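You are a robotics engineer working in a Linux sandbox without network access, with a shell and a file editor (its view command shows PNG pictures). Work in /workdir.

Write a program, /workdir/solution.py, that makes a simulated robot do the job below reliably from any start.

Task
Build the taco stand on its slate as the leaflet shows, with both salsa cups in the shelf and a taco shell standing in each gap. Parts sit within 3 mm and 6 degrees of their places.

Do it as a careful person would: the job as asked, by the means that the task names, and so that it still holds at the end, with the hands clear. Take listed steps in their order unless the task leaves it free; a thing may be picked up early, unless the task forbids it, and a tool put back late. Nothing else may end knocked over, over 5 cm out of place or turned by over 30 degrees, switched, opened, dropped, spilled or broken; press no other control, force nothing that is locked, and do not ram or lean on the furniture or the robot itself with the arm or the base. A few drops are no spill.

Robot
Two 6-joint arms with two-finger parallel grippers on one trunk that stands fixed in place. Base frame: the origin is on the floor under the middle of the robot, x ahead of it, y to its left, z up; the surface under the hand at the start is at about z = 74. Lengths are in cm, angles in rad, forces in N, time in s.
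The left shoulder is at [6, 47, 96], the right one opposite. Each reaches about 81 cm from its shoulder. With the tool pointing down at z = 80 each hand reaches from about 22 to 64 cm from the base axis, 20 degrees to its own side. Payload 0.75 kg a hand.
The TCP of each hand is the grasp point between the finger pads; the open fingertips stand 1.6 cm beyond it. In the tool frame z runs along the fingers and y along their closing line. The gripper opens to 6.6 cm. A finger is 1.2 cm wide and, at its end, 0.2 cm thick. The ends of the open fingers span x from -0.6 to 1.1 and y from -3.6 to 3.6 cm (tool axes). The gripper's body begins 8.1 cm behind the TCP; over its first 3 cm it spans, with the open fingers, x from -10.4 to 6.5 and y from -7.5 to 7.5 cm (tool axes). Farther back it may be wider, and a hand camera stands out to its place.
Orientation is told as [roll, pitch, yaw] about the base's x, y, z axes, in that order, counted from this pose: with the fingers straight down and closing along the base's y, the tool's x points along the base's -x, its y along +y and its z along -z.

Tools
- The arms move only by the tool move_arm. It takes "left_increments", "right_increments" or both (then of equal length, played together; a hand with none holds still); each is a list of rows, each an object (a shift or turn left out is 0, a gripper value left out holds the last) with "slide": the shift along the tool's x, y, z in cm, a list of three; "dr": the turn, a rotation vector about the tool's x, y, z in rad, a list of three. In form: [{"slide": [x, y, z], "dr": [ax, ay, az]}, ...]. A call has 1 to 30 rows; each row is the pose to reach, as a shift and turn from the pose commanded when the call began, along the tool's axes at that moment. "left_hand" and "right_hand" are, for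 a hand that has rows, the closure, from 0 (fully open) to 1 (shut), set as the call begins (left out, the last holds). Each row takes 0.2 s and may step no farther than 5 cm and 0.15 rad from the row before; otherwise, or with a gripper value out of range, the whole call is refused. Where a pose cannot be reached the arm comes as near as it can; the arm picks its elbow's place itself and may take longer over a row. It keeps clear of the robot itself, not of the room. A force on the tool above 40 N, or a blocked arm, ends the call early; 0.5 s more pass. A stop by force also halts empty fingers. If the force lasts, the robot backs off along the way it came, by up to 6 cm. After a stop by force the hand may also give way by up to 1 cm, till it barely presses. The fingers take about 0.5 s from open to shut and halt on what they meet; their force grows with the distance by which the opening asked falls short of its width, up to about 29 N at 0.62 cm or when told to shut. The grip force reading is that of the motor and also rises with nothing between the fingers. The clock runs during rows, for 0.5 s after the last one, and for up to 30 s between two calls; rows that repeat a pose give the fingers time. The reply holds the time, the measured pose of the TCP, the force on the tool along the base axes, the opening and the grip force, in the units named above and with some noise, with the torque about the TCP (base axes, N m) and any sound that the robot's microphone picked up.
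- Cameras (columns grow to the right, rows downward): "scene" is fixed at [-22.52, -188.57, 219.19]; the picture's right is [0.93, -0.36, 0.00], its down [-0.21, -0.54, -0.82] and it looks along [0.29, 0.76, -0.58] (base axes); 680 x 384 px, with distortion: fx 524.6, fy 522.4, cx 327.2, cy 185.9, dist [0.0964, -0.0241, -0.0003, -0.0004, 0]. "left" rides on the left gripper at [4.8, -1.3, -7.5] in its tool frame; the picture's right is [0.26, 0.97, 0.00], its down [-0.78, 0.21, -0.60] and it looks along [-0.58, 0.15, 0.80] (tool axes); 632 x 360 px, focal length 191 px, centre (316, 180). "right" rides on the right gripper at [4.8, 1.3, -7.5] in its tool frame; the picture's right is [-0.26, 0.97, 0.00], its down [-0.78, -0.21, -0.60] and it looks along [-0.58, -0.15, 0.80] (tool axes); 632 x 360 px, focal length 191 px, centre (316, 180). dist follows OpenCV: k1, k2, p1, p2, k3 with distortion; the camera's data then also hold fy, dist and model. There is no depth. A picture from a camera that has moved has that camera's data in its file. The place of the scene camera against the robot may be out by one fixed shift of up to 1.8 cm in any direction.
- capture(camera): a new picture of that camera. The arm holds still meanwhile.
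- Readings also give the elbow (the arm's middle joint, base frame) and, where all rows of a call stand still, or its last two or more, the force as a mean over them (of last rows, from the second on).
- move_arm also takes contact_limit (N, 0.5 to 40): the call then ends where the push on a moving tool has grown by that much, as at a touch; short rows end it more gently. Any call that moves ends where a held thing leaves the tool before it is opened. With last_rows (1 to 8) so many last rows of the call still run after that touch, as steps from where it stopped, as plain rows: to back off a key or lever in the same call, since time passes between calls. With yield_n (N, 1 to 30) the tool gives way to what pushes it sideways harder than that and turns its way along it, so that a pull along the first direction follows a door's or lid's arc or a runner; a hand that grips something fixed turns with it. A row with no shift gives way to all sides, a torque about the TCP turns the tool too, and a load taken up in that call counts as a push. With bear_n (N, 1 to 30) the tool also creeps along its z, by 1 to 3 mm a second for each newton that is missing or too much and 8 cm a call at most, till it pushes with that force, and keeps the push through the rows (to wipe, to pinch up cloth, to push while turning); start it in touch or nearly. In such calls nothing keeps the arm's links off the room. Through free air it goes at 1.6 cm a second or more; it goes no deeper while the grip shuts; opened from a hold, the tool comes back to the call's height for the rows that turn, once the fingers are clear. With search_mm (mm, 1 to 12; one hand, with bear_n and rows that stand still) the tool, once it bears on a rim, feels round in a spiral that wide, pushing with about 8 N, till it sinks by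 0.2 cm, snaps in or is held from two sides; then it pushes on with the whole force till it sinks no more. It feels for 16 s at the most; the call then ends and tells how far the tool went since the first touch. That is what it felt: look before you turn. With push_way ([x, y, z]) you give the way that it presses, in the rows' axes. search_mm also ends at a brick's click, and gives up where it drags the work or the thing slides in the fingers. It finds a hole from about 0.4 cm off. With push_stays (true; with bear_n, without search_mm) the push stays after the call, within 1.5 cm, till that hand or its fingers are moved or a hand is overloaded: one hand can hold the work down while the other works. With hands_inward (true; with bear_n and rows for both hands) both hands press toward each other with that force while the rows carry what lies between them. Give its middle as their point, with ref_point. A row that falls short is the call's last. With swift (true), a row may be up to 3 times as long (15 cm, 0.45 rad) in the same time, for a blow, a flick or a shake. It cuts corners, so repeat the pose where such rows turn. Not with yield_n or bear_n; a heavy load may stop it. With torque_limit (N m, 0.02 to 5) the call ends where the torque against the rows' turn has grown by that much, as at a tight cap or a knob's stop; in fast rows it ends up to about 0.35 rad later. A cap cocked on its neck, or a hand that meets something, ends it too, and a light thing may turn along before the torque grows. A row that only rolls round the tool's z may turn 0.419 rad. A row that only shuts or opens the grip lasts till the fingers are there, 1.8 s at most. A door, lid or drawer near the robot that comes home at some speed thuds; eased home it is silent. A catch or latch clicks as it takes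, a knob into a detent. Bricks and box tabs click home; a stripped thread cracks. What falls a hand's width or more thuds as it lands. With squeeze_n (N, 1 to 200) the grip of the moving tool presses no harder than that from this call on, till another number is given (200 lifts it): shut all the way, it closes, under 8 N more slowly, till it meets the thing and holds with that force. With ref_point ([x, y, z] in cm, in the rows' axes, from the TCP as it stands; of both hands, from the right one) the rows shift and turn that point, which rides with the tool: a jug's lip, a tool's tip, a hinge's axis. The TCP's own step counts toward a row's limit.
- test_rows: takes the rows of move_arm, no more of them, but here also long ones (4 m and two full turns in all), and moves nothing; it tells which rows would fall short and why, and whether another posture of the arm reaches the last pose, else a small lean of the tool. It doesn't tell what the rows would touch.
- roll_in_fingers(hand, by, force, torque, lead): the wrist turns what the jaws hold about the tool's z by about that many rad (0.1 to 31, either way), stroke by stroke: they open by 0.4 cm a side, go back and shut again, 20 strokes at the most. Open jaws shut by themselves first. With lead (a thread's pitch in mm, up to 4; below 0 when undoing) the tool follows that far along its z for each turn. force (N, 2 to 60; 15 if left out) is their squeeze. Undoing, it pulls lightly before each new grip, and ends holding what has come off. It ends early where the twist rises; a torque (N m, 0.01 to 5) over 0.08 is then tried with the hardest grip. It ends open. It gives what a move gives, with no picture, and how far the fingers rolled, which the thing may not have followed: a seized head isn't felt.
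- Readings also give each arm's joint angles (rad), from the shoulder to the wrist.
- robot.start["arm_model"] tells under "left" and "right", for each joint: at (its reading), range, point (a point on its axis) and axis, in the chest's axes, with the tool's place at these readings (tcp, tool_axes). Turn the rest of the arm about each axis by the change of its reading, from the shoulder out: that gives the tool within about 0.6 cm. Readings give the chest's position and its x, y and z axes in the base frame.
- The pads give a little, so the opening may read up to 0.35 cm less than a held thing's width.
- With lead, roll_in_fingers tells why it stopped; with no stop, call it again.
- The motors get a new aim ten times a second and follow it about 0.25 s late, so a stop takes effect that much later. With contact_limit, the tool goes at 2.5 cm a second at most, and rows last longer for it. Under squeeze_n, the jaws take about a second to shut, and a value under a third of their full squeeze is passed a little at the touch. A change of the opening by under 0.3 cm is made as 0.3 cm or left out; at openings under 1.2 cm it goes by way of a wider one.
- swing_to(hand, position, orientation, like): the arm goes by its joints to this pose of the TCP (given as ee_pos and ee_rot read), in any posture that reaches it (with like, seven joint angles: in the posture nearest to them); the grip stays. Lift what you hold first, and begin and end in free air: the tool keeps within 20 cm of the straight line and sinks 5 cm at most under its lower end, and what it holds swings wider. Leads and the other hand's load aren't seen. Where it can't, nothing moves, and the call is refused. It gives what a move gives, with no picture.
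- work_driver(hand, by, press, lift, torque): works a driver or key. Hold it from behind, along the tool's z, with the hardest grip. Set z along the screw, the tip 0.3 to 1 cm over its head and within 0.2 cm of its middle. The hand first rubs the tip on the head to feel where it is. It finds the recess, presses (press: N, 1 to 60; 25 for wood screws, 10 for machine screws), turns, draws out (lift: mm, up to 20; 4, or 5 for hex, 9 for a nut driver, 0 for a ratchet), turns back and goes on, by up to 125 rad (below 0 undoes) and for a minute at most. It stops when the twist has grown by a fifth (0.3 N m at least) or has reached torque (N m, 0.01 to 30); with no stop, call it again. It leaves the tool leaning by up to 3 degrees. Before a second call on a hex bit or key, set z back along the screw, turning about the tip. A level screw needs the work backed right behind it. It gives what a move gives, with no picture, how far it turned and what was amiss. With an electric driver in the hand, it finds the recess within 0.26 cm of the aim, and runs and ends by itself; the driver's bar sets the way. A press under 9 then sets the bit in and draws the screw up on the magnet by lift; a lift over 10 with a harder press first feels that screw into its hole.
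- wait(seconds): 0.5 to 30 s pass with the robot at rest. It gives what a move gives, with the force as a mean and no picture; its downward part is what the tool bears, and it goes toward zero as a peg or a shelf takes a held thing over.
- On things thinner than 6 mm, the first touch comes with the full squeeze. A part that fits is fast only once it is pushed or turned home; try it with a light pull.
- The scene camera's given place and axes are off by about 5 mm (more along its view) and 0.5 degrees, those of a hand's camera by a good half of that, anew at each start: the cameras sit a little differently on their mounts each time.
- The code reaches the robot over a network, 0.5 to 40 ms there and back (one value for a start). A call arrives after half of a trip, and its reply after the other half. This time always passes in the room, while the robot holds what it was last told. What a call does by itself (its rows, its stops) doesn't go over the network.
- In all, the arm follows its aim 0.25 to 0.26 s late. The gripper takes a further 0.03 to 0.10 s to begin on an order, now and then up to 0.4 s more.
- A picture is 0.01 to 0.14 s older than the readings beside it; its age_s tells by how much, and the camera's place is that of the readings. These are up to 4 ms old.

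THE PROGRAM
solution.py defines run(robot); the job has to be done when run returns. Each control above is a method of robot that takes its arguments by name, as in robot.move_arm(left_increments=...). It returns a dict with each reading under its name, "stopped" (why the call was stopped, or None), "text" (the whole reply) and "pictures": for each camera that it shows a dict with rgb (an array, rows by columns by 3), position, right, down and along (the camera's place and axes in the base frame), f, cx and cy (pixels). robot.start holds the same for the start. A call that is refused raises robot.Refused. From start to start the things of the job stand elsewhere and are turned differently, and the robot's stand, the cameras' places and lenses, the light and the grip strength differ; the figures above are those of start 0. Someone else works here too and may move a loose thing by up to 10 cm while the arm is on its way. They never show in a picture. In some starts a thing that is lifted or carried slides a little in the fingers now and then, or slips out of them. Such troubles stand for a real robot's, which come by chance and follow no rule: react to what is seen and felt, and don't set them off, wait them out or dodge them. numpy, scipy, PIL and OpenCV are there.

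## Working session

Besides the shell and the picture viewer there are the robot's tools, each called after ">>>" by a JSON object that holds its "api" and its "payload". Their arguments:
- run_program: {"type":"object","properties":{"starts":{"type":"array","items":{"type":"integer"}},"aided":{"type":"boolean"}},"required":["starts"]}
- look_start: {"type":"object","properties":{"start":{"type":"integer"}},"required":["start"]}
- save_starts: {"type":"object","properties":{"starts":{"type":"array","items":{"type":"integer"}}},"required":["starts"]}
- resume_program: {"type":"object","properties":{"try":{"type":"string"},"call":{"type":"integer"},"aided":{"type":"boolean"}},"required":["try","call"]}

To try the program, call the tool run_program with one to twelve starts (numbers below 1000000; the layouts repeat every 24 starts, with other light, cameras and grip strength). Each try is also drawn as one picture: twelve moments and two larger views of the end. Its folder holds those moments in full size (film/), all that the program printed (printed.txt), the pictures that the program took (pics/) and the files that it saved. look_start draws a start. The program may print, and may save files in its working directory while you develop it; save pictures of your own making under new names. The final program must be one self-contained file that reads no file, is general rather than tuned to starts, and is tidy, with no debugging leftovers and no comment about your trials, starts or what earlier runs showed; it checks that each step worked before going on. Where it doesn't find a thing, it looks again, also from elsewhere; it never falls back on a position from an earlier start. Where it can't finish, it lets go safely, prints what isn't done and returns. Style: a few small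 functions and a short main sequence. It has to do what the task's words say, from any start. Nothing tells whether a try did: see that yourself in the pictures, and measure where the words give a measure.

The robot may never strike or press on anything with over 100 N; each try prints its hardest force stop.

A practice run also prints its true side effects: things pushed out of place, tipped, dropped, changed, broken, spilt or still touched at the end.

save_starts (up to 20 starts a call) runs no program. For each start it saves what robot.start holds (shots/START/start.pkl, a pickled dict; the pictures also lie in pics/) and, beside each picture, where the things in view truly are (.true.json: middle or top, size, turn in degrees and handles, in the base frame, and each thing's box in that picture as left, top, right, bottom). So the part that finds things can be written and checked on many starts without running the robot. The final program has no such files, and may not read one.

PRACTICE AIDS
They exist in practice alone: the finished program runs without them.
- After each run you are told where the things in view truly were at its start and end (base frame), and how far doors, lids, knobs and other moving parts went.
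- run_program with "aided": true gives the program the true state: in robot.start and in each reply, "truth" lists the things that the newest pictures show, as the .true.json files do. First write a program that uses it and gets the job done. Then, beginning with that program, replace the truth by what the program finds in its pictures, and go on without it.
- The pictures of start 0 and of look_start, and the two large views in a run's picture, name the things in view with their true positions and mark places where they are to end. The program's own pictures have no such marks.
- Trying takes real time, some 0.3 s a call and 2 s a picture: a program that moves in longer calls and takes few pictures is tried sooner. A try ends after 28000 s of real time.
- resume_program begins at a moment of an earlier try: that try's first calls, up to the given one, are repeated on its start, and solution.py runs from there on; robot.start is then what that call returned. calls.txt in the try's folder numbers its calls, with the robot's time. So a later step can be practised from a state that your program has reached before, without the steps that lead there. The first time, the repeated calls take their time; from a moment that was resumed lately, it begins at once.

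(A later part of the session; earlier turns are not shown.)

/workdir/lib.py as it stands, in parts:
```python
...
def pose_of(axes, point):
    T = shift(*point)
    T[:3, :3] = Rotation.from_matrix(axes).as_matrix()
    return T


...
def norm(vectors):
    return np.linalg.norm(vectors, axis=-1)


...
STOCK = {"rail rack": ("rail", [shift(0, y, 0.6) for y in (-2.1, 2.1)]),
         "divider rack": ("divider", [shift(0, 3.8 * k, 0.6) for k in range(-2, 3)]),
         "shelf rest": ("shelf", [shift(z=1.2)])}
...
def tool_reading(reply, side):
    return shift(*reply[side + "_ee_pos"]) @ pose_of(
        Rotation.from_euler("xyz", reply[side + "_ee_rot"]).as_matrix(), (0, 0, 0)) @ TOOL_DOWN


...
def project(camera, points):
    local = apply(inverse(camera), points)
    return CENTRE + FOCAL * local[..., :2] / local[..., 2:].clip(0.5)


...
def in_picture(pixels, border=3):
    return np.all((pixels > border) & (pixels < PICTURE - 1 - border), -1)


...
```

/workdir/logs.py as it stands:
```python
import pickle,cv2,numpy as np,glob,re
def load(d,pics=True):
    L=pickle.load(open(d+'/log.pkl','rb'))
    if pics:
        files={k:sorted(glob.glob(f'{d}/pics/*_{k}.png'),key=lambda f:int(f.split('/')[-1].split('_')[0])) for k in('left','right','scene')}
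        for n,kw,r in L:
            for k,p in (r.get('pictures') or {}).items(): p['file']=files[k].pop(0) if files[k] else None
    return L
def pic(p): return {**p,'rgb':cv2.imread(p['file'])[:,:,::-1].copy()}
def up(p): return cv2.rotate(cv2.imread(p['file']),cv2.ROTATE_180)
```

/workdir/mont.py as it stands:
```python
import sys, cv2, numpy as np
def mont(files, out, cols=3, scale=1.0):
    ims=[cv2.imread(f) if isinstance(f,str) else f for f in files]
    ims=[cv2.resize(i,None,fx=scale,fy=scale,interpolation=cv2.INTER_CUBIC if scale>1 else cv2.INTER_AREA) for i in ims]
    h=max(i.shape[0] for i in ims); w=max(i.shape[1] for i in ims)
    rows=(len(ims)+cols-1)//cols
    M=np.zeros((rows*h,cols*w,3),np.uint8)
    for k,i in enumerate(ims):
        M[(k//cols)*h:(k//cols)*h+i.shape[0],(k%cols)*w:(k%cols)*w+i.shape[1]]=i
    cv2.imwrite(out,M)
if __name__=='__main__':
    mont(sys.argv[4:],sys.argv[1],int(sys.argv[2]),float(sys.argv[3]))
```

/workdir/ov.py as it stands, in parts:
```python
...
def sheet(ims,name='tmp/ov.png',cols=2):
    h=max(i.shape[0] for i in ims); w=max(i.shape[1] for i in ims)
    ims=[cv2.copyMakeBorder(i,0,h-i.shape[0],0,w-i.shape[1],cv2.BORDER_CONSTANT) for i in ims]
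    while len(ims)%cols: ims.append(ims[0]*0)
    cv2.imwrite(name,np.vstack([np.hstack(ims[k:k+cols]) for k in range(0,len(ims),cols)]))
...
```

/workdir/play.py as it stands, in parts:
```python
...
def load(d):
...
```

>>> {"api": "run_program", "payload": {"starts": [122,123,124,125,126,127,128,129,130,131,132,133], "aided": true}}

```text
start 122: the program ran to its end; ended at 1032 s after 579 calls; force stops 0; side effects: none; picture: runs/019_start122/film.png
truly, at the start (base frame, cm): slate base middle [53.9, -8.0, 74.8], turned -79.0 degrees; slotted rail middle [31.8, -8.7, 76.7], turned -98.0 degrees; slotted rail middle [36.0, -9.3, 76.7], turned -98.0 degrees; green divider middle [60.6, 29.1, 78.0], turned 4.0 degrees; green divider middle [60.8, 25.3, 78.0], turned 4.0 degrees; green divider middle [61.0, 21.5, 78.0], turned 4.0 degrees; green divider middle [61.3, 17.7, 78.0], turned 4.0 degrees; green divider middle [61.5, 13.9, 78.0], turned 4.0 degrees; red cup shelf middle [34.6, 15.8, 75.6], turned 27.0 degrees; salsa cup middle [31.2, -30.7, 76.5], turned -108.0 degrees; salsa cup middle [43.3, -34.9, 76.5], turned 102.0 degrees; taco shell middle [32.8, -47.0, 77.1], turned -163.0 degrees; taco shell middle [61.6, -32.8, 77.1], turned -74.0 degrees; taco shell middle [46.0, -47.8, 77.1], turned 80.0 degrees; taco shell middle [63.4, -58.4, 77.1], turned -147.0 degrees; rail rack middle [33.9, -9.0, 74.8], turned -8.0 degrees
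truly, at the end (base frame, cm): slate base middle [54.0, -8.0, 74.8], turned -79.0 degrees; slotted rail middle [56.1, -7.5, 76.9], turned -79.0 degrees; slotted rail middle [51.8, -8.3, 76.9], turned -79.0 degrees; green divider middle [54.2, -8.8, 79.0], turned -170.0 degrees; green divider middle [53.3, -4.3, 79.0], turned -170.0 degrees; green divider middle [51.6, 4.7, 79.0], turned 11.0 degrees; green divider middle [52.4, 0.2, 79.0], turned -170.0 degrees; green divider middle [53.8, -27.5, 75.1], turned 28.0 degrees; salsa cup middle [31.2, -30.7, 76.5], turned -108.0 degrees; salsa cup middle [43.3, -34.9, 76.5], turned 102.0 degrees; taco shell middle [32.8, -47.0, 77.1], turned -163.0 degrees; taco shell middle [61.6, -32.8, 77.1], turned -74.0 degrees; taco shell middle [46.0, -47.8, 77.1], turned 80.0 degrees; taco shell middle [63.4, -58.4, 77.1], turned -147.0 degrees; rail rack middle [33.7, -8.9, 74.8], turned -10.0 degrees; divider rack middle [61.0, 21.2, 74.8], turned -86.0 degrees
Setback: injected drop
Setback: injected drop
Setback: the right arm was stopped: stopped in row 4 (right hand): the held thing left the tool; the commanded pose is now the measured one
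Setback: the right arm was stopped: stopped in row 3 (right hand): the held thing left the tool; the commanded pose is now the measured one
Setback: the jaws did not shut on the divider
Setback: no way to hold the divider reaches its place
Setback: no way to hold the divider reaches its place
Setback: no way to hold the divider reaches its place
Not done: divider, shelf, cup, cup, shell, shell, shell, shell
calls 580 wall 1463 sim 1032 done 6

start 123: the program ran to its end; ended at 1369 s after 789 calls; force stops 0; side effects: none; picture: runs/019_start123/film.png
truly, at the start (base frame, cm): slate base middle [50.8, -6.4, 74.8], turned -79.0 degrees; slotted rail middle [25.2, -2.3, 76.7], turned -85.0 degrees; slotted rail middle [29.4, -2.0, 76.7], turned -85.0 degrees; green divider middle [60.1, 35.5, 78.0], turned -34.0 degrees; green divider middle [58.0, 32.4, 78.0], turned -34.0 degrees; green divider middle [55.8, 29.2, 78.0], turned -34.0 degrees; green divider middle [53.7, 26.1, 78.0], turned -34.0 degrees; green divider middle [51.5, 23.0, 78.0], turned -34.0 degrees; red cup shelf middle [35.7, 26.5, 75.6], turned -26.0 degrees; salsa cup middle [45.6, -36.7, 76.5], turned -31.0 degrees; salsa cup middle [60.1, -29.9, 76.5], turned -89.0 degrees; taco shell middle [35.7, -40.6, 77.1], turned -172.0 degrees; taco shell middle [28.1, -34.8, 77.1], turned 16.0 degrees; taco shell middle [62.8, -39.8, 77.1], turned 57.0 degrees; taco shell middle [53.7, -52.6, 77.1], turned -86.0 degrees; rail rack middle [27.3, -2.1, 74.8], turned 5.0 degrees
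truly, at the end (base frame, cm): slate base middle [50.8, -6.4, 74.8], turned -79.0 degrees; slotted rail middle [48.6, -6.7, 76.9], turned -79.0 degrees; slotted rail middle [53.0, -5.9, 76.9], turned -79.0 degrees; green divider middle [48.5, 6.3, 79.0], turned 11.0 degrees; green divider middle [49.3, 1.8, 79.0], turned 11.0 degrees; green divider middle [50.2, -2.8, 79.0], turned -169.0 degrees; green divider middle [51.0, -7.3, 79.0], turned -169.0 degrees; green divider middle [51.8, -11.8, 79.0], turned -169.0 degrees; red cup shelf middle [52.8, -16.9, 78.6], turned -80.0 degrees; salsa cup middle [58.0, -16.0, 78.1], turned -114.0 degrees; salsa cup middle [47.6, -17.9, 78.1], turned -94.0 degrees; taco shell middle [48.9, 3.9, 81.3], turned 101.0 degrees; taco shell middle [51.4, -9.6, 81.3], turned -79.0 degrees; taco shell middle [49.8, -0.6, 81.3], turned 101.0 degrees; taco shell middle [50.7, -5.2, 81.3], turned 101.0 degrees; shelf rest middle [35.8, 26.4, 74.6], turned -116.0 degrees
Setback: injected drop
Setback: injected drop
Setback: injected drop
Setback: injected drop
r0.09 r0.13 d0.20 d0.16 d0.11 d0.08 d0.12 s0.12 c0.09 c0.13 s0.11 s0.13 s0.17 s0.05
The taco stand is built.
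calls 790 wall 1949 sim 1369 done 14

start 124: the program ran to its end; ended at 1328 s after 747 calls; force stops 0; side effects: none; picture: runs/019_start124/film.png
truly, at the start (base frame, cm): slate base middle [50.5, -4.0, 74.8], turned -91.0 degrees; slotted rail middle [28.5, 1.1, 76.7], turned -111.0 degrees; slotted rail middle [32.4, -0.4, 76.7], turned -111.0 degrees; green divider middle [51.9, 32.0, 78.0], turned 21.0 degrees; green divider middle [53.3, 28.5, 78.0], turned 21.0 degrees; green divider middle [54.7, 24.9, 78.0], turned 21.0 degrees; green divider middle [56.0, 21.4, 78.0], turned 21.0 degrees; green divider middle [57.4, 17.9, 78.0], turned 21.0 degrees; red cup shelf middle [40.1, 30.0, 75.6], turned -11.0 degrees; salsa cup middle [39.2, -37.0, 76.5], turned 82.0 degrees; salsa cup middle [28.9, -26.7, 76.5], turned -46.0 degrees; taco shell middle [45.7, -24.6, 77.1], turned 87.0 degrees; taco shell middle [68.1, -32.1, 77.1], turned -112.0 degrees; taco shell middle [37.7, -56.6, 77.1], turned -156.0 degrees; taco shell middle [55.1, -44.8, 77.1], turned 125.0 degrees; rail rack middle [30.4, 0.4, 74.8], turned -21.0 degrees
truly, at the end (base frame, cm): slate base middle [50.5, -4.0, 74.8], turned -91.0 degrees; slotted rail middle [48.2, -4.0, 76.9], turned -91.0 degrees; slotted rail middle [52.6, -4.0, 76.9], turned -91.0 degrees; green divider middle [50.6, 8.8, 79.0], turned 179.0 degrees; green divider middle [50.4, -5.0, 79.0], turned 179.0 degrees; green divider middle [50.5, -0.4, 79.0], turned -1.0 degrees; green divider middle [50.3, -9.6, 79.0], turned 179.0 degrees; green divider middle [50.5, 4.2, 79.0], turned -1.0 degrees; red cup shelf middle [50.3, -14.8, 78.6], turned -90.0 degrees; salsa cup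 middle [55.6, -14.9, 78.1], turned -51.0 degrees; salsa cup middle [45.0, -14.7, 78.1], turned -177.0 degrees; taco shell middle [50.4, -2.7, 81.3], turned -91.0 degrees; taco shell middle [50.3, -7.3, 81.3], turned -91.0 degrees; taco shell middle [50.6, 6.5, 81.3], turned 89.0 degrees; taco shell middle [50.6, 1.9, 81.3], turned 89.0 degrees; shelf rest middle [40.0, 30.0, 74.6], turned -100.0 degrees
Setback: injected drop
Setback: injected drop
Setback: the shell is not where it was
Setback: injected drop
r0.11 r0.11 d0.12 d0.14 d0.06 d0.08 d0.10 s0.01 c0.05 c0.04 s0.09 s0.02 s0.12 s0.14
The taco stand is built.
calls 748 wall 1858 sim 1328 done 14

start 125: the program ran to its end; ended at 1051 s after 601 calls; force stops 0; side effects: none; picture: runs/019_start125/film.png
truly, at the start (base frame, cm): slate base middle [44.6, -1.3, 74.8], turned -90.0 degrees; slotted rail middle [25.5, 2.2, 76.7], turned -93.0 degrees; slotted rail middle [29.7, 2.0, 76.7], turned -93.0 degrees; green divider middle [50.0, 37.5, 78.0], turned -7.0 degrees; green divider middle [49.5, 33.7, 78.0], turned -7.0 degrees; green divider middle [49.0, 29.9, 78.0], turned -7.0 degrees; green divider middle [48.5, 26.2, 78.0], turned -7.0 degrees; green divider middle [48.0, 22.4, 78.0], turned -7.0 degrees; red cup shelf middle [26.5, 28.9, 75.6], turned 3.0 degrees; salsa cup middle [47.9, -47.0, 76.5], turned 92.0 degrees; salsa cup middle [34.0, -26.9, 76.5], turned 10.0 degrees; taco shell middle [62.0, -45.3, 77.1], turned -174.0 degrees; taco shell middle [50.3, -26.6, 77.1], turned 103.0 degrees; taco shell middle [29.6, -42.1, 77.1], turned 175.0 degrees; taco shell middle [38.4, -41.6, 77.1], turned 180.0 degrees; rail rack middle [27.6, 2.1, 74.8], turned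 -3.0 degrees
truly, at the end (base frame, cm): slate base middle [44.6, -1.3, 74.8], turned -90.0 degrees; slotted rail middle [42.4, -1.3, 76.9], turned -90.0 degrees; slotted rail middle [46.8, -1.3, 76.9], turned -90.0 degrees; green divider middle [44.7, 11.5, 79.0], turned 180.0 degrees; green divider middle [44.6, -6.9, 79.0], turned 180.0 degrees; red cup shelf middle [44.6, -12.1, 78.6], turned 90.0 degrees; salsa cup middle [39.4, -12.0, 78.1], turned 116.0 degrees; salsa cup middle [49.9, -12.0, 78.1], turned -161.0 degrees; taco shell middle [44.6, 4.7, 81.3], turned -90.0 degrees; taco shell middle [44.7, 0.1, 81.3], turned 90.0 degrees; taco shell middle [44.7, -4.6, 81.3], turned 90.0 degrees; taco shell middle [44.6, 9.2, 81.3], turned -90.0 degrees; shelf rest middle [26.6, 28.9, 74.6], turned -87.0 degrees; divider rack middle [49.0, 29.5, 74.8], turned -98.0 degrees; rail rack middle [27.5, 2.1, 74.8], turned -3.0 degrees
Setback: injected drop
r0.00 r0.00 d0.10 d0.00 d0.00 d0.00 d0.00 s0.00 c0.11 c0.16 s0.02 s0.10 s0.14 s0.10
The taco stand is built.
calls 602 wall 1548 sim 1051 done 14

start 126: the program ran to its end; ended at 1143 s after 627 calls; force stops 0; side effects: none; picture: runs/019_start126/film.png
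truly, at the start (base frame, cm): slate base middle [50.2, 1.1, 74.8], turned -104.0 degrees; slotted rail middle [28.4, 3.9, 76.7], turned -75.0 degrees; slotted rail middle [32.5, 5.0, 76.7], turned -75.0 degrees; green divider middle [53.1, 39.5, 78.0], turned 14.0 degrees; green divider middle [54.1, 35.8, 78.0], turned 14.0 degrees; green divider middle [55.0, 32.1, 78.0], turned 14.0 degrees; green divider middle [56.0, 28.5, 78.0], turned 14.0 degrees; green divider middle [56.9, 24.8, 78.0], turned 14.0 degrees; red cup shelf middle [28.3, 29.7, 75.6], turned -37.0 degrees; salsa cup middle [27.1, -37.9, 76.5], turned 111.0 degrees; salsa cup middle [28.4, -27.4, 76.5], turned 174.0 degrees; taco shell middle [51.6, -21.2, 77.1], turned -85.0 degrees; taco shell middle [50.8, -29.9, 77.1], turned -105.0 degrees; taco shell middle [68.6, -37.4, 77.1], turned 180.0 degrees; taco shell middle [50.1, -41.5, 77.1], turned -120.0 degrees; rail rack middle [30.5, 4.5, 74.8], turned 15.0 degrees
truly, at the end (base frame, cm): slate base middle [50.2, 1.1, 74.8], turned -104.0 degrees; slotted rail middle [52.4, 0.6, 76.9], turned -104.0 degrees; slotted rail middle [48.1, 1.7, 76.9], turned -104.0 degrees; green divider middle [51.2, 4.6, 79.0], turned 166.0 degrees; green divider middle [50.1, 0.2, 79.0], turned -14.0 degrees; green divider middle [52.3, 9.1, 79.0], turned -14.0 degrees; green divider middle [34.5, -5.9, 74.3], turned 14.0 degrees; green divider middle [53.5, 13.5, 79.0], turned -14.0 degrees; red cup shelf middle [28.3, 29.7, 75.6], turned -37.0 degrees; salsa cup middle [27.1, -37.9, 76.5], turned 111.0 degrees; salsa cup middle [28.4, -27.4, 76.5], turned 174.0 degrees; taco shell middle [51.6, -21.2, 77.1], turned -85.0 degrees; taco shell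 middle [50.8, -29.9, 77.1], turned -105.0 degrees; taco shell middle [68.6, -37.4, 77.1], turned 180.0 degrees; taco shell middle [50.1, -41.5, 77.1], turned -120.0 degrees; shelf rest middle [28.3, 29.7, 74.6], turned -127.0 degrees
Setback: injected drop
Setback: the divider has slid too far in the jaws
Setback: the left arm was stopped: stopped in row 1 (right hand): the held thing left the tool; the commanded pose is now the measured one
Setback: no way to hold the divider reaches its place
Setback: no way to hold the divider reaches its place
Setback: the jaws did not shut on the divider
Setback: the jaws did not shut on the divider
Setback: the jaws did not shut on the divider
Setback: the jaws did not shut on the divider
Setback: the jaws did not shut on the divider
Not done: divider, shelf, cup, cup, shell, shell, shell, shell
calls 628 wall 1604 sim 1143 done 6

start 127: the program ran to its end; ended at 1115 s after 641 calls; force stops 0; side effects: none; picture: runs/019_start127/film.png
truly, at the start (base frame, cm): slate base middle [50.1, -3.0, 74.8], turned -89.0 degrees; slotted rail middle [28.2, -9.0, 76.7], turned -87.0 degrees; slotted rail middle [32.4, -8.8, 76.7], turned -87.0 degrees; green divider middle [46.7, 32.8, 78.0], turned 0.0 degrees; green divider middle [46.7, 29.0, 78.0], turned 0.0 degrees; green divider middle [46.7, 25.2, 78.0], turned 0.0 degrees; green divider middle [46.7, 21.4, 78.0], turned 0.0 degrees; green divider middle [46.7, 17.6, 78.0], turned 0.0 degrees; red cup shelf middle [26.9, 21.4, 75.6], turned -24.0 degrees; salsa cup middle [29.0, -30.6, 76.5], turned 131.0 degrees; salsa cup middle [29.1, -39.2, 76.5], turned -92.0 degrees; taco shell middle [46.0, -24.5, 77.1], turned -83.0 degrees; taco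 shell middle [63.4, -33.5, 77.1], turned 162.0 degrees; taco shell middle [65.2, -54.1, 77.1], turned -83.0 degrees; taco shell middle [46.3, -37.0, 77.1], turned -60.0 degrees; shelf rest middle [26.9, 21.4, 74.6], turned -114.0 degrees
truly, at the end (base frame, cm): slate base middle [50.1, -2.9, 74.8], turned -89.0 degrees; slotted rail middle [47.9, -2.9, 76.9], turned -89.0 degrees; slotted rail middle [52.3, -2.9, 76.9], turned -89.0 degrees; green divider middle [50.1, -8.5, 79.0], turned -179.0 degrees; green divider middle [50.1, -3.9, 79.0], turned -179.0 degrees; green divider middle [49.9, 9.9, 79.0], turned 1.0 degrees; green divider middle [49.9, 5.3, 79.0], turned 1.0 degrees; green divider middle [50.0, 0.7, 79.0], turned 1.0 degrees; red cup shelf middle [50.2, -13.7, 78.6], turned -90.0 degrees; salsa cup middle [55.4, -13.7, 78.1], turned -1.0 degrees; salsa cup middle [44.9, -13.7, 78.1], turned 176.0 degrees; taco shell middle [50.2, -1.6, 81.3], turned 91.0 degrees; taco shell middle [50.2, -6.2, 81.3], turned -89.0 degrees; taco shell middle [50.0, 3.0, 81.3], turned -89.0 degrees; taco shell middle [49.9, 7.5, 81.3], turned -89.0 degrees; shelf rest middle [27.1, 21.4, 74.6], turned -114.0 degrees
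Setback: injected drop
r0.04 r0.04 d0.02 d0.06 d0.04 d0.02 d0.10 s0.09 c0.23 c0.12 s0.10 s0.02 s0.12 s0.05
The taco stand is built.
calls 642 wall 1638 sim 1115 done 14

start 128: the program ran to its end; ended at 1770 s after 1009 calls; force stops 0; side effects: none; picture: runs/019_start128/film.png
truly, at the start (base frame, cm): slate base middle [45.0, 6.1, 74.8], turned -100.0 degrees; slotted rail middle [23.6, 0.3, 76.7], turned -98.0 degrees; slotted rail middle [27.8, -0.3, 76.7], turned -98.0 degrees; green divider middle [45.3, 43.7, 78.0], turned -11.0 degrees; green divider middle [44.6, 39.9, 78.0], turned -11.0 degrees; green divider middle [43.9, 36.2, 78.0], turned -11.0 degrees; green divider middle [43.1, 32.5, 78.0], turned -11.0 degrees; green divider middle [42.4, 28.8, 78.0], turned -11.0 degrees; red cup shelf middle [25.5, 35.2, 75.6], turned 3.0 degrees; salsa cup middle [30.6, -36.4, 76.5], turned 80.0 degrees; salsa cup middle [26.6, -22.2, 76.5], turned 30.0 degrees; taco shell middle [48.6, -16.4, 77.1], turned 96.0 degrees; taco shell middle [39.3, -23.1, 77.1], turned -98.0 degrees; taco shell middle [49.1, -31.9, 77.1], turned -78.0 degrees; taco shell middle [48.0, -41.7, 77.1], turned 75.0 degrees; rail rack middle [25.7, 0.0, 74.8], turned -8.0 degrees
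truly, at the end (base frame, cm): slate base middle [45.0, 6.1, 74.8], turned -100.0 degrees; slotted rail middle [42.9, 6.6, 76.9], turned -100.0 degrees; slotted rail middle [47.2, 5.8, 76.9], turned -100.0 degrees; green divider middle [47.2, 18.8, 79.0], turned -10.0 degrees; green divider middle [44.9, 5.3, 79.0], turned 170.0 degrees; green divider middle [44.1, 0.7, 79.0], turned 170.0 degrees; red cup shelf middle [43.3, -4.4, 78.6], turned -100.0 degrees; salsa cup middle [38.0, -3.6, 78.1], turned 99.0 degrees; salsa cup middle [48.4, -5.4, 78.1], turned 178.0 degrees; taco shell middle [46.8, 16.6, 81.3], turned -100.0 degrees; taco shell middle [35.7, -35.6, 75.3], turned -117.0 degrees; taco shell middle [45.2, 7.3, 81.3], turned 80.0 degrees; taco shell middle [46.1, 11.9, 81.3], turned -99.0 degrees; divider rack middle [43.9, 36.2, 74.8], turned -101.0 degrees
Setback: injected drop
Setback: injected drop
Setback: injected drop
Setback: the jaws did not shut on the shell
Setback: the jaws did not shut on the shell
Setback: the jaws did not shut on the shell
Setback: the shell is not where it was
Setback: no way to hold the shell reaches its place
Setback: no way to hold the shell reaches its place
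Setback: no way to hold the shell reaches its place
Setback: no way to hold the shell reaches its place
Setback: no way to hold the shell reaches its place
Setback: no way to hold the shell reaches its place
Setback: no way to hold the shell reaches its place
Not done: shell
calls 1010 wall 2542 sim 1770 done 13

start 129: the program ran to its end; ended at 1109 s after 661 calls; force stops 0; side effects: none; picture: runs/019_start129/film.png
truly, at the start (base frame, cm): slate base middle [55.1, -4.6, 74.8], turned -95.0 degrees; slotted rail middle [33.7, -0.7, 76.7], turned -68.0 degrees; slotted rail middle [37.6, 0.9, 76.7], turned -68.0 degrees; green divider middle [54.6, 36.5, 78.0], turned 28.0 degrees; green divider middle [56.4, 33.2, 78.0], turned 28.0 degrees; green divider middle [58.2, 29.8, 78.0], turned 28.0 degrees; green divider middle [60.0, 26.5, 78.0], turned 28.0 degrees; green divider middle [61.8, 23.1, 78.0], turned 28.0 degrees; red cup shelf middle [41.9, 28.5, 75.6], turned 18.0 degrees; salsa cup middle [30.5, -29.4, 76.5], turned -156.0 degrees; salsa cup middle [52.5, -43.1, 76.5], turned -91.0 degrees; taco shell middle [46.0, -27.0, 77.1], turned -96.0 degrees; taco shell middle [57.5, -33.9, 77.1], turned -85.0 degrees; taco shell middle [40.7, -44.0, 77.1], turned 33.0 degrees; taco shell middle [63.8, -48.0, 77.1], turned 9.0 degrees; rail rack middle [35.6, 0.1, 74.8], turned 22.0 degrees
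truly, at the end (base frame, cm): slate base middle [55.1, -4.6, 74.8], turned -95.0 degrees; slotted rail middle [57.3, -4.8, 76.9], turned -95.0 degrees; slotted rail middle [52.9, -4.4, 76.9], turned -95.0 degrees; green divider middle [56.3, 8.1, 79.0], turned -5.0 degrees; green divider middle [55.9, 3.6, 79.0], turned -5.0 degrees; green divider middle [55.5, -1.0, 79.0], turned -5.0 degrees; green divider middle [55.0, -5.6, 79.0], turned 175.0 degrees; green divider middle [54.6, -10.2, 79.0], turned 174.0 degrees; red cup shelf middle [54.0, -15.3, 78.6], turned 84.0 degrees; salsa cup middle [48.8, -14.8, 78.1], turned -49.0 degrees; salsa cup middle [59.3, -16.0, 78.1], turned -108.0 degrees; taco shell middle [55.7, 1.2, 81.3], turned -96.0 degrees; taco shell middle [54.9, -7.9, 81.3], turned -95.0 degrees; taco shell middle [56.1, 5.8, 81.3], turned 84.0 degrees; taco shell middle [55.3, -3.3, 81.3], turned 84.0 degrees; shelf rest middle [42.0, 28.5, 74.6], turned -72.0 degrees
Setback: injected drop
r0.01 r0.01 d0.10 d0.09 d0.09 d0.01 d0.02 s0.17 c0.24 c0.12 s0.11 s0.12 s0.09 s0.09
The taco stand is built.
calls 662 wall 1652 sim 1109 done 14

start 130: the program ran to its end; ended at 1277 s after 735 calls; force stops 0; side effects: none; picture: runs/019_start130/film.png
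truly, at the start (base frame, cm): slate base middle [47.0, 4.0, 74.8], turned -87.0 degrees; slotted rail middle [27.0, 2.5, 76.7], turned -104.0 degrees; slotted rail middle [31.1, 1.5, 76.7], turned -104.0 degrees; green divider middle [47.7, 45.3, 78.0], turned 9.0 degrees; green divider middle [48.3, 41.5, 78.0], turned 9.0 degrees; green divider middle [48.8, 37.8, 78.0], turned 9.0 degrees; green divider middle [49.4, 34.0, 78.0], turned 9.0 degrees; green divider middle [50.0, 30.3, 78.0], turned 9.0 degrees; red cup shelf middle [37.3, 30.9, 75.6], turned 5.0 degrees; salsa cup middle [38.8, -38.7, 76.5], turned -51.0 degrees; salsa cup middle [36.2, -29.2, 76.5], turned 109.0 degrees; taco shell middle [40.0, -17.4, 77.1], turned -102.0 degrees; taco shell middle [55.6, -23.6, 77.1], turned -95.0 degrees; taco shell middle [46.9, -30.0, 77.1], turned -90.0 degrees; taco shell middle [61.2, -35.0, 77.1], turned -46.0 degrees; rail rack middle [29.1, 2.0, 74.8], turned -14.0 degrees
truly, at the end (base frame, cm): slate base middle [47.0, 4.0, 74.8], turned -87.0 degrees; slotted rail middle [44.8, 4.0, 76.9], turned -87.0 degrees; slotted rail middle [49.2, 4.2, 76.9], turned -87.0 degrees; green divider middle [46.4, 16.8, 79.0], turned -178.0 degrees; green divider middle [47.2, -1.6, 79.0], turned 2.0 degrees; green divider middle [47.0, 3.0, 79.0], turned 2.0 degrees; red cup shelf middle [47.4, -6.7, 78.6], turned -88.0 degrees; salsa cup middle [42.2, -6.9, 78.1], turned -135.0 degrees; salsa cup middle [52.6, -6.6, 78.1], turned -130.0 degrees; taco shell middle [46.5, 14.6, 81.3], turned 92.0 degrees; taco shell middle [46.9, 5.4, 81.3], turned -88.0 degrees; taco shell middle [47.2, 0.7, 81.3], turned 93.0 degrees; taco shell middle [46.7, 9.9, 81.3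], turned -87.0 degrees; shelf rest middle [37.2, 30.9, 74.6], turned -85.0 degrees; divider rack middle [48.8, 37.8, 74.8], turned -82.0 degrees; rail rack middle [29.1, 1.9, 74.8], turned -14.0 degrees
Setback: injected drop
Setback: injected drop
Setback: injected drop
r0.08 r0.12 d0.07 d0.03 d0.01 d0.05 d0.09 s0.19 c0.30 c0.18 s0.13 s0.02 s0.11 s0.03
The taco stand is built.
calls 736 wall 1907 sim 1277 done 14

start 131: the program ran to its end; ended at 404 s after 235 calls; force stops 0; side effects: none; picture: runs/019_start131/film.png
truly, at the start (base frame, cm): slate base middle [52.5, 1.0, 74.8], turned -90.0 degrees; slotted rail middle [30.1, -1.3, 76.7], turned -97.0 degrees; slotted rail middle [34.3, -1.8, 76.7], turned -97.0 degrees; green divider middle [52.5, 36.8, 78.0], turned 5.0 degrees; green divider middle [52.8, 33.0, 78.0], turned 5.0 degrees; green divider middle [53.1, 29.2, 78.0], turned 5.0 degrees; green divider middle [53.5, 25.4, 78.0], turned 5.0 degrees; green divider middle [53.8, 21.6, 78.0], turned 5.0 degrees; red cup shelf middle [38.2, 24.0, 75.6], turned 6.0 degrees; salsa cup middle [45.9, -46.5, 76.5], turned -31.0 degrees; salsa cup middle [45.2, -34.0, 76.5], turned 7.0 degrees; taco shell middle [44.1, -22.5, 77.1], turned -96.0 degrees; taco shell middle [63.0, -28.1, 77.1], turned -93.0 degrees; taco shell middle [34.6, -34.6, 77.1], turned 10.0 degrees; taco shell middle [56.2, -48.8, 77.1], turned -162.0 degrees; shelf rest middle [38.2, 24.0, 74.6], turned -84.0 degrees
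truly, at the end (base frame, cm): slate base middle [52.5, 1.0, 74.8], turned -90.0 degrees; slotted rail middle [41.1, -0.9, 74.4], turned -91.0 degrees; slotted rail middle [54.8, 1.0, 76.9], turned -90.0 degrees; green divider middle [52.5, 36.8, 78.0], turned 5.0 degrees; green divider middle [52.8, 33.0, 78.0], turned 5.0 degrees; green divider middle [53.1, 29.2, 78.0], turned 5.0 degrees; green divider middle [53.5, 25.4, 78.0], turned 5.0 degrees; green divider middle [53.8, 21.6, 78.0], turned 5.0 degrees; red cup shelf middle [38.2, 24.0, 75.6], turned 6.0 degrees; salsa cup middle [45.9, -46.5, 76.5], turned -31.0 degrees; salsa cup middle [45.2, -34.0, 76.5], turned 7.0 degrees; taco shell middle [44.1, -22.5, 77.1], turned -96.0 degrees; taco shell middle [63.0, -28.1, 77.1], turned -93.0 degrees; taco shell middle [34.6, -34.6, 77.1], turned 10.0 degrees; taco shell middle [56.2, -48.8, 77.1], turned -162.0 degrees; shelf rest middle [38.2, 24.0, 74.6], turned -84.0 degrees
Setback: injected drop
Setback: no way to hold the rail reaches its place
Setback: no way to hold the rail reaches its place
Setback: no way to hold the rail reaches its place
Setback: no way to hold the rail reaches its place
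Setback: no way to hold the rail reaches its place
Setback: no way to hold the rail reaches its place
Not done: rail, divider, divider, divider, divider, divider, shelf, cup, cup, shell, shell, shell, shell
calls 236 wall 512 sim 404 done 1

start 132: the program ran to its end; ended at 972 s after 558 calls; force stops 0; side effects: none; picture: runs/019_start132/film.png
truly, at the start (base frame, cm): slate base middle [54.0, -7.9, 74.8], turned -84.0 degrees; slotted rail middle [29.6, -2.7, 76.7], turned -82.0 degrees; slotted rail middle [33.8, -2.1, 76.7], turned -82.0 degrees; green divider middle [58.2, 29.1, 78.0], turned 7.0 degrees; green divider middle [58.7, 25.3, 78.0], turned 7.0 degrees; green divider middle [59.1, 21.6, 78.0], turned 7.0 degrees; green divider middle [59.6, 17.8, 78.0], turned 7.0 degrees; green divider middle [60.1, 14.0, 78.0], turned 7.0 degrees; red cup shelf middle [45.9, 21.1, 75.6], turned -7.0 degrees; salsa cup middle [36.0, -26.6, 76.5], turned -125.0 degrees; salsa cup middle [39.7, -35.5, 76.5], turned 99.0 degrees; taco shell middle [51.4, -30.3, 77.1], turned -80.0 degrees; taco shell middle [51.6, -38.4, 77.1], turned -79.0 degrees; taco shell middle [59.3, -51.9, 77.1], turned -164.0 degrees; taco shell middle [36.9, -53.0, 77.1], turned -88.0 degrees; rail rack middle [31.7, -2.4, 74.8], turned 8.0 degrees
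truly, at the end (base frame, cm): slate base middle [54.0, -7.9, 74.8], turned -84.0 degrees; slotted rail middle [56.2, -7.7, 76.9], turned -84.0 degrees; slotted rail middle [51.9, -8.2, 76.9], turned -84.0 degrees; green divider middle [54.1, -8.9, 79.0], turned -174.0 degrees; green divider middle [53.7, -4.3, 79.0], turned -174.0 degrees; green divider middle [52.7, 4.8, 79.0], turned 6.0 degrees; green divider middle [53.2, 0.2, 79.0], turned 6.0 degrees; green divider middle [54.6, -13.6, 79.0], turned -174.0 degrees; red cup shelf middle [33.0, -14.3, 74.8], turned -68.0 degrees; salsa cup middle [36.0, -26.6, 76.5], turned -125.0 degrees; salsa cup middle [39.7, -35.5, 76.5], turned 99.0 degrees; taco shell middle [51.4, -30.3, 77.1], turned -80.0 degrees; taco shell middle [51.6, -38.4, 77.1], turned -79.0 degrees; taco shell middle [59.3, -51.9, 77.1], turned -164.0 degrees; taco shell middle [36.9, -53.0, 77.1], turned -88.0 degrees; shelf rest middle [45.9, 21.1, 74.6], turned -97.0 degrees
Setback: the right arm was stopped: stopped in row 4 (right hand): the held thing left the tool; the commanded pose is now the measured one
Setback: injected drop
Setback: no way to hold the shelf reaches its place
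Setback: no way to hold the shelf reaches its place
Setback: no way to hold the shelf reaches its place
Setback: no way to hold the shelf reaches its place
Setback: no way to hold the shelf reaches its place
Setback: no way to hold the shelf reaches its place
Not done: shelf, cup, cup, shell, shell, shell, shell
calls 559 wall 1399 sim 972 done 7

start 133: the program ran to its end; ended at 1314 s after 780 calls; force stops 0; side effects: none; picture: runs/019_start133/film.png
truly, at the start (base frame, cm): slate base middle [51.3, -0.5, 74.8], turned 81.0 degrees; slotted rail middle [23.9, 0.6, 76.7], turned -87.0 degrees; slotted rail middle [28.1, 0.8, 76.7], turned -87.0 degrees; green divider middle [59.5, 38.6, 78.0], turned -23.0 degrees; green divider middle [58.0, 35.1, 78.0], turned -23.0 degrees; green divider middle [56.5, 31.6, 78.0], turned -23.0 degrees; green divider middle [55.1, 28.1, 78.0], turned -23.0 degrees; green divider middle [53.6, 24.6, 78.0], turned -23.0 degrees; red cup shelf middle [36.4, 30.2, 75.6], turned 31.0 degrees; salsa cup middle [26.0, -34.8, 76.5], turned -173.0 degrees; salsa cup middle [25.0, -42.8, 76.5], turned -52.0 degrees; taco shell middle [28.5, -24.6, 77.1], turned 45.0 degrees; taco shell middle [55.4, -30.6, 77.1], turned -98.0 degrees; taco shell middle [42.0, -44.2, 77.1], turned 99.0 degrees; taco shell middle [53.5, -42.6, 77.1], turned -166.0 degrees; rail rack middle [26.0, 0.7, 74.8], turned 3.0 degrees
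truly, at the end (base frame, cm): slate base middle [51.3, -0.5, 74.8], turned 81.0 degrees; slotted rail middle [49.2, -0.2, 76.9], turned -99.0 degrees; slotted rail middle [53.5, -0.8, 76.9], turned -99.0 degrees; green divider middle [53.3, 12.2, 79.0], turned -8.0 degrees; green divider middle [52.6, 7.6, 79.0], turned -8.0 degrees; green divider middle [51.9, 3.1, 79.0], turned -8.0 degrees; green divider middle [51.2, -1.5, 79.0], turned 172.0 degrees; green divider middle [50.5, -6.0, 79.0], turned 171.0 degrees; red cup shelf middle [49.7, -11.1, 78.6], turned 81.0 degrees; salsa cup middle [55.0, -12.0, 78.1], turned 3.0 degrees; salsa cup middle [44.5, -10.3, 78.1], turned -111.0 degrees; taco shell middle [52.9, 9.8, 81.3], turned 81.0 degrees; taco shell middle [50.9, -3.7, 81.3], turned -99.0 degrees; taco shell middle [51.5, 0.8, 81.3], turned -100.0 degrees; taco shell middle [52.2, 5.3, 81.3], turned 81.0 degrees; shelf rest middle [36.4, 30.3, 74.6], turned -59.0 degrees
Setback: injected drop
Setback: injected drop
Setback: injected drop
r0.05 r0.09 d0.06 d0.02 d0.06 d0.06 d0.08 s0.11 c0.14 c0.15 s0.08 s0.04 s0.02 s0.13
The taco stand is built.
calls 781 wall 1956 sim 1314 done 14
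```

```bash
cd /workdir; cat > drops.py <<'E'
import sys,re,pickle,numpy as np
KIND={'slotted rail':'rail','green divider':'divider','red cup shelf':'shelf','salsa cup':'cup','taco shell':'shell'}
for d in sys.argv[1:]:
    N=[l.rstrip() for l in open(d+'/notes.txt') if l.startswith('[')]
    show=0
    for l in N:
        if 'INJECT' in l or 'left the tool' in l and 'STOPPED' in l: show=1; print(d[-3:],l[:90])
        elif show and re.search(' (seek|PLAN|TROUBLE|DONE|STOCK|shut) ',l) and 'injected' not in l and 'was stopped' not in l:
            if 'STOCK missing []' in l: continue
            show+=1
            if show<int(__import__('os').environ.get('N',9)): print('     ',l[:150])
            if 'DONE' in l: show=0
E
python drops.py runs/019_start{123,124,125,127,129,130,133} | grep -v " shut " | cut -c1-140
```

```text
123 [42 83s] INJECT rail right [43.28 -1.52 83.22]
      [73 134s] seek rail 11 258 0.54 [46.1 -1.3 76.04]
      [73 134s] PLAN rail [46.1 -1.31 76. ] left 2.5 tilt 90 w 3.4 right 2.0 tilt 29 w 0.8 meet
      [122 228s] DONE rail
123 [197 357s] INJECT divider left [58.71 31.82 79.07]
      [216 393s] PLAN divider [33.27 37.65 99.3 ] left 0.0 tilt 30 w 0.6 left 1.0 tilt 30 w 0.6
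      [244 432s] DONE divider
123 [405 724s] INJECT shelf left [36.69 26.36 78.65]
      [435 778s] seek shelf 1 358 0.68 [36.57 26.69 73.88]
      [435 778s] PLAN shelf [36.65 26.71 75.61] left 0.9 tilt 29 w 5.6 right 1.2 tilt 51 w 5.6 meet
      [482 864s] DONE shelf
123 [493 888s] INJECT cup right [45.49 -37.08 79.56]
      [524 941s] seek cup 1 58 0.68 [45.54 -37.02 74.04]
      [524 941s] PLAN cup [45.43 -37.02 76.54] right 0.0 tilt 14 w 4.2 right 1.0 tilt 14 w 4.2
      [564 1000s] DONE cup
124 [37 74s] INJECT rail right [32.08 -0.36 79.64]
      [68 125s] seek rail 15 155 0.48 [32.01 -0.47 76.87]
      [68 125s] PLAN rail [32.01 -0.48 76.78] right 0.2 tilt 14 w 0.8 right 2.2 tilt 14 w 0.8
      [96 176s] DONE rail
124 [447 810s] INJECT cup right [28.72 -26.85 79.6 ]
      [478 862s] seek cup 1 41 0.66 [28.71 -26.94 74.08]
      [478 862s] PLAN cup [28.68 -26.84 76.54] right 0.0 tilt 0 w 4.2 right 0.7 tilt 0 w 4.2
      [513 918s] DONE cup
124 [639 1138s] INJECT shell right [45.31 -24.57 81.94]
      [670 1187s] seek shell 1 213 0.70 [45.77 -24.61 73.98]
      [670 1187s] PLAN shell [45.77 -24.53 77.08] right 0.0 tilt 16 w 0.2 right 1.1 tilt 16 w 0.2
      [703 1247s] DONE shell
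125 [343 619s] INJECT cup right [34.09 -26.99 79.81]
      [374 670s] seek cup 1 29 0.57 [34.39 -26.85 74.04]
      [374 670s] PLAN cup [34.37 -26.85 76.54] right 0.0 tilt 14 w 4.2 right 0.9 tilt 14 w 4.2
      [407 724s] DONE cup
127 [305 560s] INJECT shelf left [27.16 21.47 78.65]
      [335 613s] seek shelf 1 305 0.63 [27.04 21.15 73.96]
      [335 613s] PLAN shelf [26.94 21.21 75.59] left 1.0 tilt 29 w 5.6 right 1.2 tilt 42 w 5.6 meet
      [378 689s] DONE shelf
129 [319 554s] INJECT shelf left [42.19 28.78 77.2 ]
      [349 606s] seek shelf 1 380 0.69 [42.11 28.86 73.89]
      [349 606s] PLAN shelf [42.13 28.89 75.58] left 0.9 tilt 29 w 5.6 right 1.1 tilt 42 w 5.6 meet
      [393 683s] DONE shelf
130 [41 80s] INJECT rail left [47.61 3.46 81.73]
      [72 132s] seek rail 15 137 0.41 [47.93 3.39 77.62]
      [72 132s] PLAN rail [47.92 3.31 77.74] left 0.2 tilt 29 w 0.8 left 0.9 tilt 29 w 0.8
      [102 183s] DONE rail
130 [285 507s] INJECT divider left [51.58 30.05 87.47]
      [316 556s] seek divider 1 177 0.71 [55.98 26.4 77.81]
      [316 556s] PLAN divider [56.09 26.51 77.48] left 1.0 tilt 29 w 0.6 left 0.8 tilt 29 w 0.6
      [364 652s] DONE divider
130 [613 1071s] INJECT shell right [56.63 -22.87 79.12]
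      [644 1124s] seek shell 2 215 0.61 [56.73 -22.52 73.9 ]
      [644 1124s] PLAN shell [56.76 -22.49 77.06] right 0.5 tilt 30 w 0.2 right 2.1 tilt 30 w 0.2
      [686 1195s] DONE shell
133 [68 123s] INJECT rail right [24.12 0.46 79.99]
      [99 174s] seek rail 17 81 0.41 [24.22 0.65 76.77]
      [99 174s] PLAN rail [23.89 0.89 76.18] right 1.3 tilt 14 w 0.8 right 1.4 tilt 14 w 0.8
      [130 229s] DONE rail
133 [380 650s] INJECT shelf right [35.26 -7.55 91.26]
      [410 701s] seek shelf 17 347 0.75 [34.72 -8.88 74.26]
      [410 701s] PLAN shelf [34.7 -8.88 74.38] right 4.4 tilt 14 w 5.6 right 1.8 tilt 14 w 5.6
      [439 759s] DONE shelf
133 [523 901s] INJECT shell right [32.37 -6.94 81.47]
      [554 951s] seek shell 2 140 0.60 [32.46 -6.95 73.94]
      [554 951s] PLAN shell [32.4 -7.08 77.08] left 0.3 tilt 16 w 0.2 left 1.2 tilt 16 w 0.2
      [586 1003s] DONE shell
```

```bash
cd /workdir; N=22 python drops.py runs/019_start{122,126,128,131,132} | cut -c1-170 | awk '{k=$0; sub(/^ *\[[^]]*\]/,"",k); if(k!=last) print; last=k}'
```

```text
122 [81 138s] INJECT rail right [40.09 -8.07 84.2 ]
      [112 189s] seek rail 14 155 0.46 [40.16 -8.05 76.22]
      [112 189s] PLAN rail [40.13 -8.07 76.13] right 0.2 tilt 14 w 0.8 right 1.2 tilt 14 w 0.8
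      [119 209s] shut rail right off [0.07 0.07 -0.16] [-0.03 0.03 -0.03] width 0.72 F [0.6 0.1 0.3]
      [144 252s] DONE rail
122 [382 690s] INJECT divider right [35.43 -18.69 94.38]
      [413 738s] seek divider 2 157 0.67 [47.71 -19.9 75.94]
      [413 738s] PLAN divider [47.86 -19.79 75.83] right 4.3 tilt 86 w 5.8 left 0.0 tilt 14 w 0.6 meet right 4.1 tilt 62 w 0.6 meet
      [420 758s] shut divider right off [-0. -0.05 -0.12] [0.13 -0. 0.14] width 5.17 F [-3. -0.4 0.6]
122 [421 759s] STOPPED stopped in row 4 (right hand): the held thing left the tool; the comman
      [450 806s] seek divider 8 157 0.64 [47.89 -21.13 76.04]
      [450 806s] PLAN divider [47.98 -21.1 75.82] right 2.2 tilt 90 w 5.8 left 0.0 tilt 14 w 0.6 meet right 4.3 tilt 62 w 0.6 meet
      [457 826s] shut divider right off [0.01 -0.01 -0.18] [-0.03 0.09 0.01] width 5.29 F [-0.9 -1.4 2.7]
122 [460 830s] STOPPED stopped in row 3 (right hand): the held thing left the tool; the comman
      [488 874s] seek divider 1 146 0.68 [48.94 -23.58 75.98]
      [488 874s] PLAN divider [49.06 -23.62 75.86] right 3.0 tilt 93 w 5.8 left 0.0 tilt 14 w 0.6 meet right 4.5 tilt 62 w 0.6 meet
      [496 894s] shut divider right off [0.04 0.06 -0.14] [-0.02 -0.19 -0.04] width 0.0 F [1. 1.1 -0.9]
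      [496 894s] TROUBLE the jaws did not shut on the divider
      [525 942s] seek divider 7 156 0.65 [54.12 -27.71 75.2 ]
      [525 942s] TROUBLE no way to hold the divider reaches its place
126 [132 234s] INJECT divider left [56.55 28.11 81.26]
      [163 285s] seek divider 7 90 0.52 [56.72 28.23 78.15]
      [163 285s] PLAN divider [56.83 28.32 77.89] left 0.0 tilt 14 w 0.6 left 0.1 tilt 14 w 0.6
      [170 305s] shut divider left off [0.03 -0.14 -0.06] [0.25 0.09 0.04] width 0.49 F [2.8 -1.2 1.1]
      [177 321s] TROUBLE the divider has slid too far in the jaws
      [194 354s] PLAN divider [33.04 37.64 99.65] left 0.0 tilt 1 w 0.6 right 1.0 tilt 90 w 5.8 meet left 0.5 tilt 29 w 0.6 meet
      [206 378s] shut divider right off [0. 0.08 -0.02] [-0.09 0.11 -0.06] width 5.32 F [1.8 0.2 0.2]
126 [207 378s] STOPPED stopped in row 1 (right hand): the held thing left the tool; the comman
      [238 434s] seek divider 0 0 0.00 False
      [238 434s] STOCK missing ['divider'] open 11 (0.7, 'shell')
      [262 484s] seek divider 14 195 0.74 [31.26 3.03 74.82]
      [262 484s] PLAN divider [55.43 31.72 78.02] left 0.6 tilt 14 w 0.6 left 0.7 tilt 14 w 0.6
      [271 511s] shut divider left off [0.1 -0.2 0. ] [0.22 0.05 0.04] width 0.49 F [-0.7 0.3 -0.1]
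      [295 546s] DONE divider
128 [39 76s] INJECT rail left [28.42 -0.53 83.57]
      [70 128s] seek rail 12 121 0.44 [28.49 -0.48 76.71]
      [70 128s] PLAN rail [28.32 -0.34 76.21] left 0.1 tilt 14 w 0.8 left 0.9 tilt 14 w 0.8
      [77 147s] shut rail left off [-0.09 -0.06 0.01] [0.12 -0.22 -0.31] width 0.69 F [0.8 -0.3 -1. ]
      [98 177s] DONE rail
128 [319 553s] INJECT shelf left [26.39 34.99 87.64]
      [349 606s] seek shelf 1 321 0.68 [26.3 34.83 73.88]
      [349 606s] PLAN shelf [26.3 34.77 75.58] left 1.8 tilt 29 w 5.6 left 1.0 tilt 29 w 5.6
      [356 623s] shut shelf left off [-0.07 0.09 -0.03] [-0.17 -0.14 -0.07] width 5.49 F [-0.1 0.6 0.7]
      [378 662s] DONE shelf
128 [464 801s] INJECT shell right [40.1 -32.43 88.25]
      [495 850s] seek shell 0 0 0.00 False
      [495 850s] seek shell 6 134 0.65 [50.91 -35.6 76.23]
      [495 850s] seek shell 0 0 0.00 False
      [495 850s] STOCK missing ['shell'] open 4 (1.0, 'shell')
      [519 904s] seek shell 0 0 0.00 False
      [519 904s] seek shell 4 207 0.60 [36.33 -35.76 74.4 ]
      [519 904s] PLAN shell [49.11 -16.86 77.09] right 1.0 tilt 62 w 0.2 left 1.1 tilt 16 w 0.2 meet
      [527 933s] shut shell right off [-0.02 0.11 -0.04] [-0.4 0.02 -0.14] width 0.14 F [0.9 -0.3 0.2]
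      [540 959s] shut shell left off [0.1 -0.01 0.05] [0.25 0.31 0.02] width 0.14 F [2.1 -3. 0.4]
      [575 1007s] DONE shell
131 [72 132s] INJECT rail left [43.96 -0.95 82.5 ]
      [103 183s] seek rail 12 171 0.48 [41.26 -0.83 74.93]
      [103 183s] TROUBLE no way to hold the rail reaches its place
132 [71 124s] INJECT rail right [34.18 -1.73 77.1 ]
132 [73 127s] STOPPED stopped in row 4 (right hand): the held thing left the tool; the command
      [102 176s] seek rail 18 178 0.52 [34.04 -1.82 76.72]
      [102 176s] PLAN rail [34.03 -1.77 76.17] right 0.4 tilt 14 w 0.8 right 1.1 tilt 14 w 0.8
      [112 200s] shut rail right off [0.05 0.08 -0.15] [-0.22 -0. 0.03] width 0.71 F [0.7 0.8 -0.6]
      [134 232s] DONE rail
132 [396 696s] INJECT shelf right [38.87 -10.4 92.02]
      [426 748s] seek shelf 9 296 0.67 [33.19 -13.96 74.51]
      [426 748s] TROUBLE no way to hold the shelf reaches its place
```

```bash
cd /workdir; export OMP_NUM_THREADS=1; cat > near.py <<'E'
"""crop of the best view of a lost part: python near.py run:kind[:call] ..."""
from rp import *
from ov import sheet
ims=[]
for a in sys.argv[1:]:
    d,kind,x,y,*c=a.split(':'); L=logs.load('runs/'+d); end=int(c[0]) if c else len(L); P=np.array([float(x),float(y),75.])
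    caps=[(i,kw['camera'],r) for i,(n,kw,r) in enumerate(L[:end]) if n=='capture'][-11:]; S=[]
    for i,side,r in caps:
        cam=tool_reading(r,side) if side+'_ee_pos' in r else None
        p=r['pictures'][side]; C=pose_of(np.c_[p['right'],p['down'],p['along']],p['position']); u=project(C,P)
        if in_picture(u,30) and u[1]<260: S.append((norm(C[:3,3]-P),u,p))
        T=[t for t in r.get('truth') or [] if KIND.get(t['name'])==kind and norm(np.array(t['centre'][:2])-P[:2])<4]
        if T: tt=T[0]
    print(a,tt['centre'],tt['yaw'],tt['tilt'])
    for dist,u,p in sorted(S,key=lambda s:s[0])[:2]:
        im=cv2.imread(p['file']); im=cv2.getRectSubPix(im,(220,150),tuple(map(float,u))); ims.append(cv2.rotate(cv2.resize(im,None,fx=1.6,fy=1.6,interpolation=cv2.INTER_CUBIC),cv2.ROTATE_180))
sheet(ims,'tmp/ov.png',4)
E
python near.py 019_start122:divider:48:-20:413 019_start122:divider:54:-27.5 019_start126:divider:34.5:-5.9 019_start128:shell:35.7:-35.6 019_start128:shell:36:-35.6:520 019_start131:rail:41:-1 019_start132:shelf:33:-14
```

```text
019_start122:divider:48:-20:413 [47.4, -19.8, 75.9] -48.0 90
019_start122:divider:54:-27.5 [53.8, -27.5, 75.1] 28.0 103
019_start126:divider:34.5:-5.9 [53.8, -27.5, 75.1] 28.0 103
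019_start128:shell:35.7:-35.6 [35.7, -35.6, 75.3] -117.0 84
019_start128:shell:36:-35.6:520 [35.7, -35.6, 75.3] -117.0 84
019_start131:rail:41:-1 [41.1, -0.9, 74.4] -91.0 90
019_start132:shelf:33:-14 [33.0, -14.3, 74.8] -68.0 7
```

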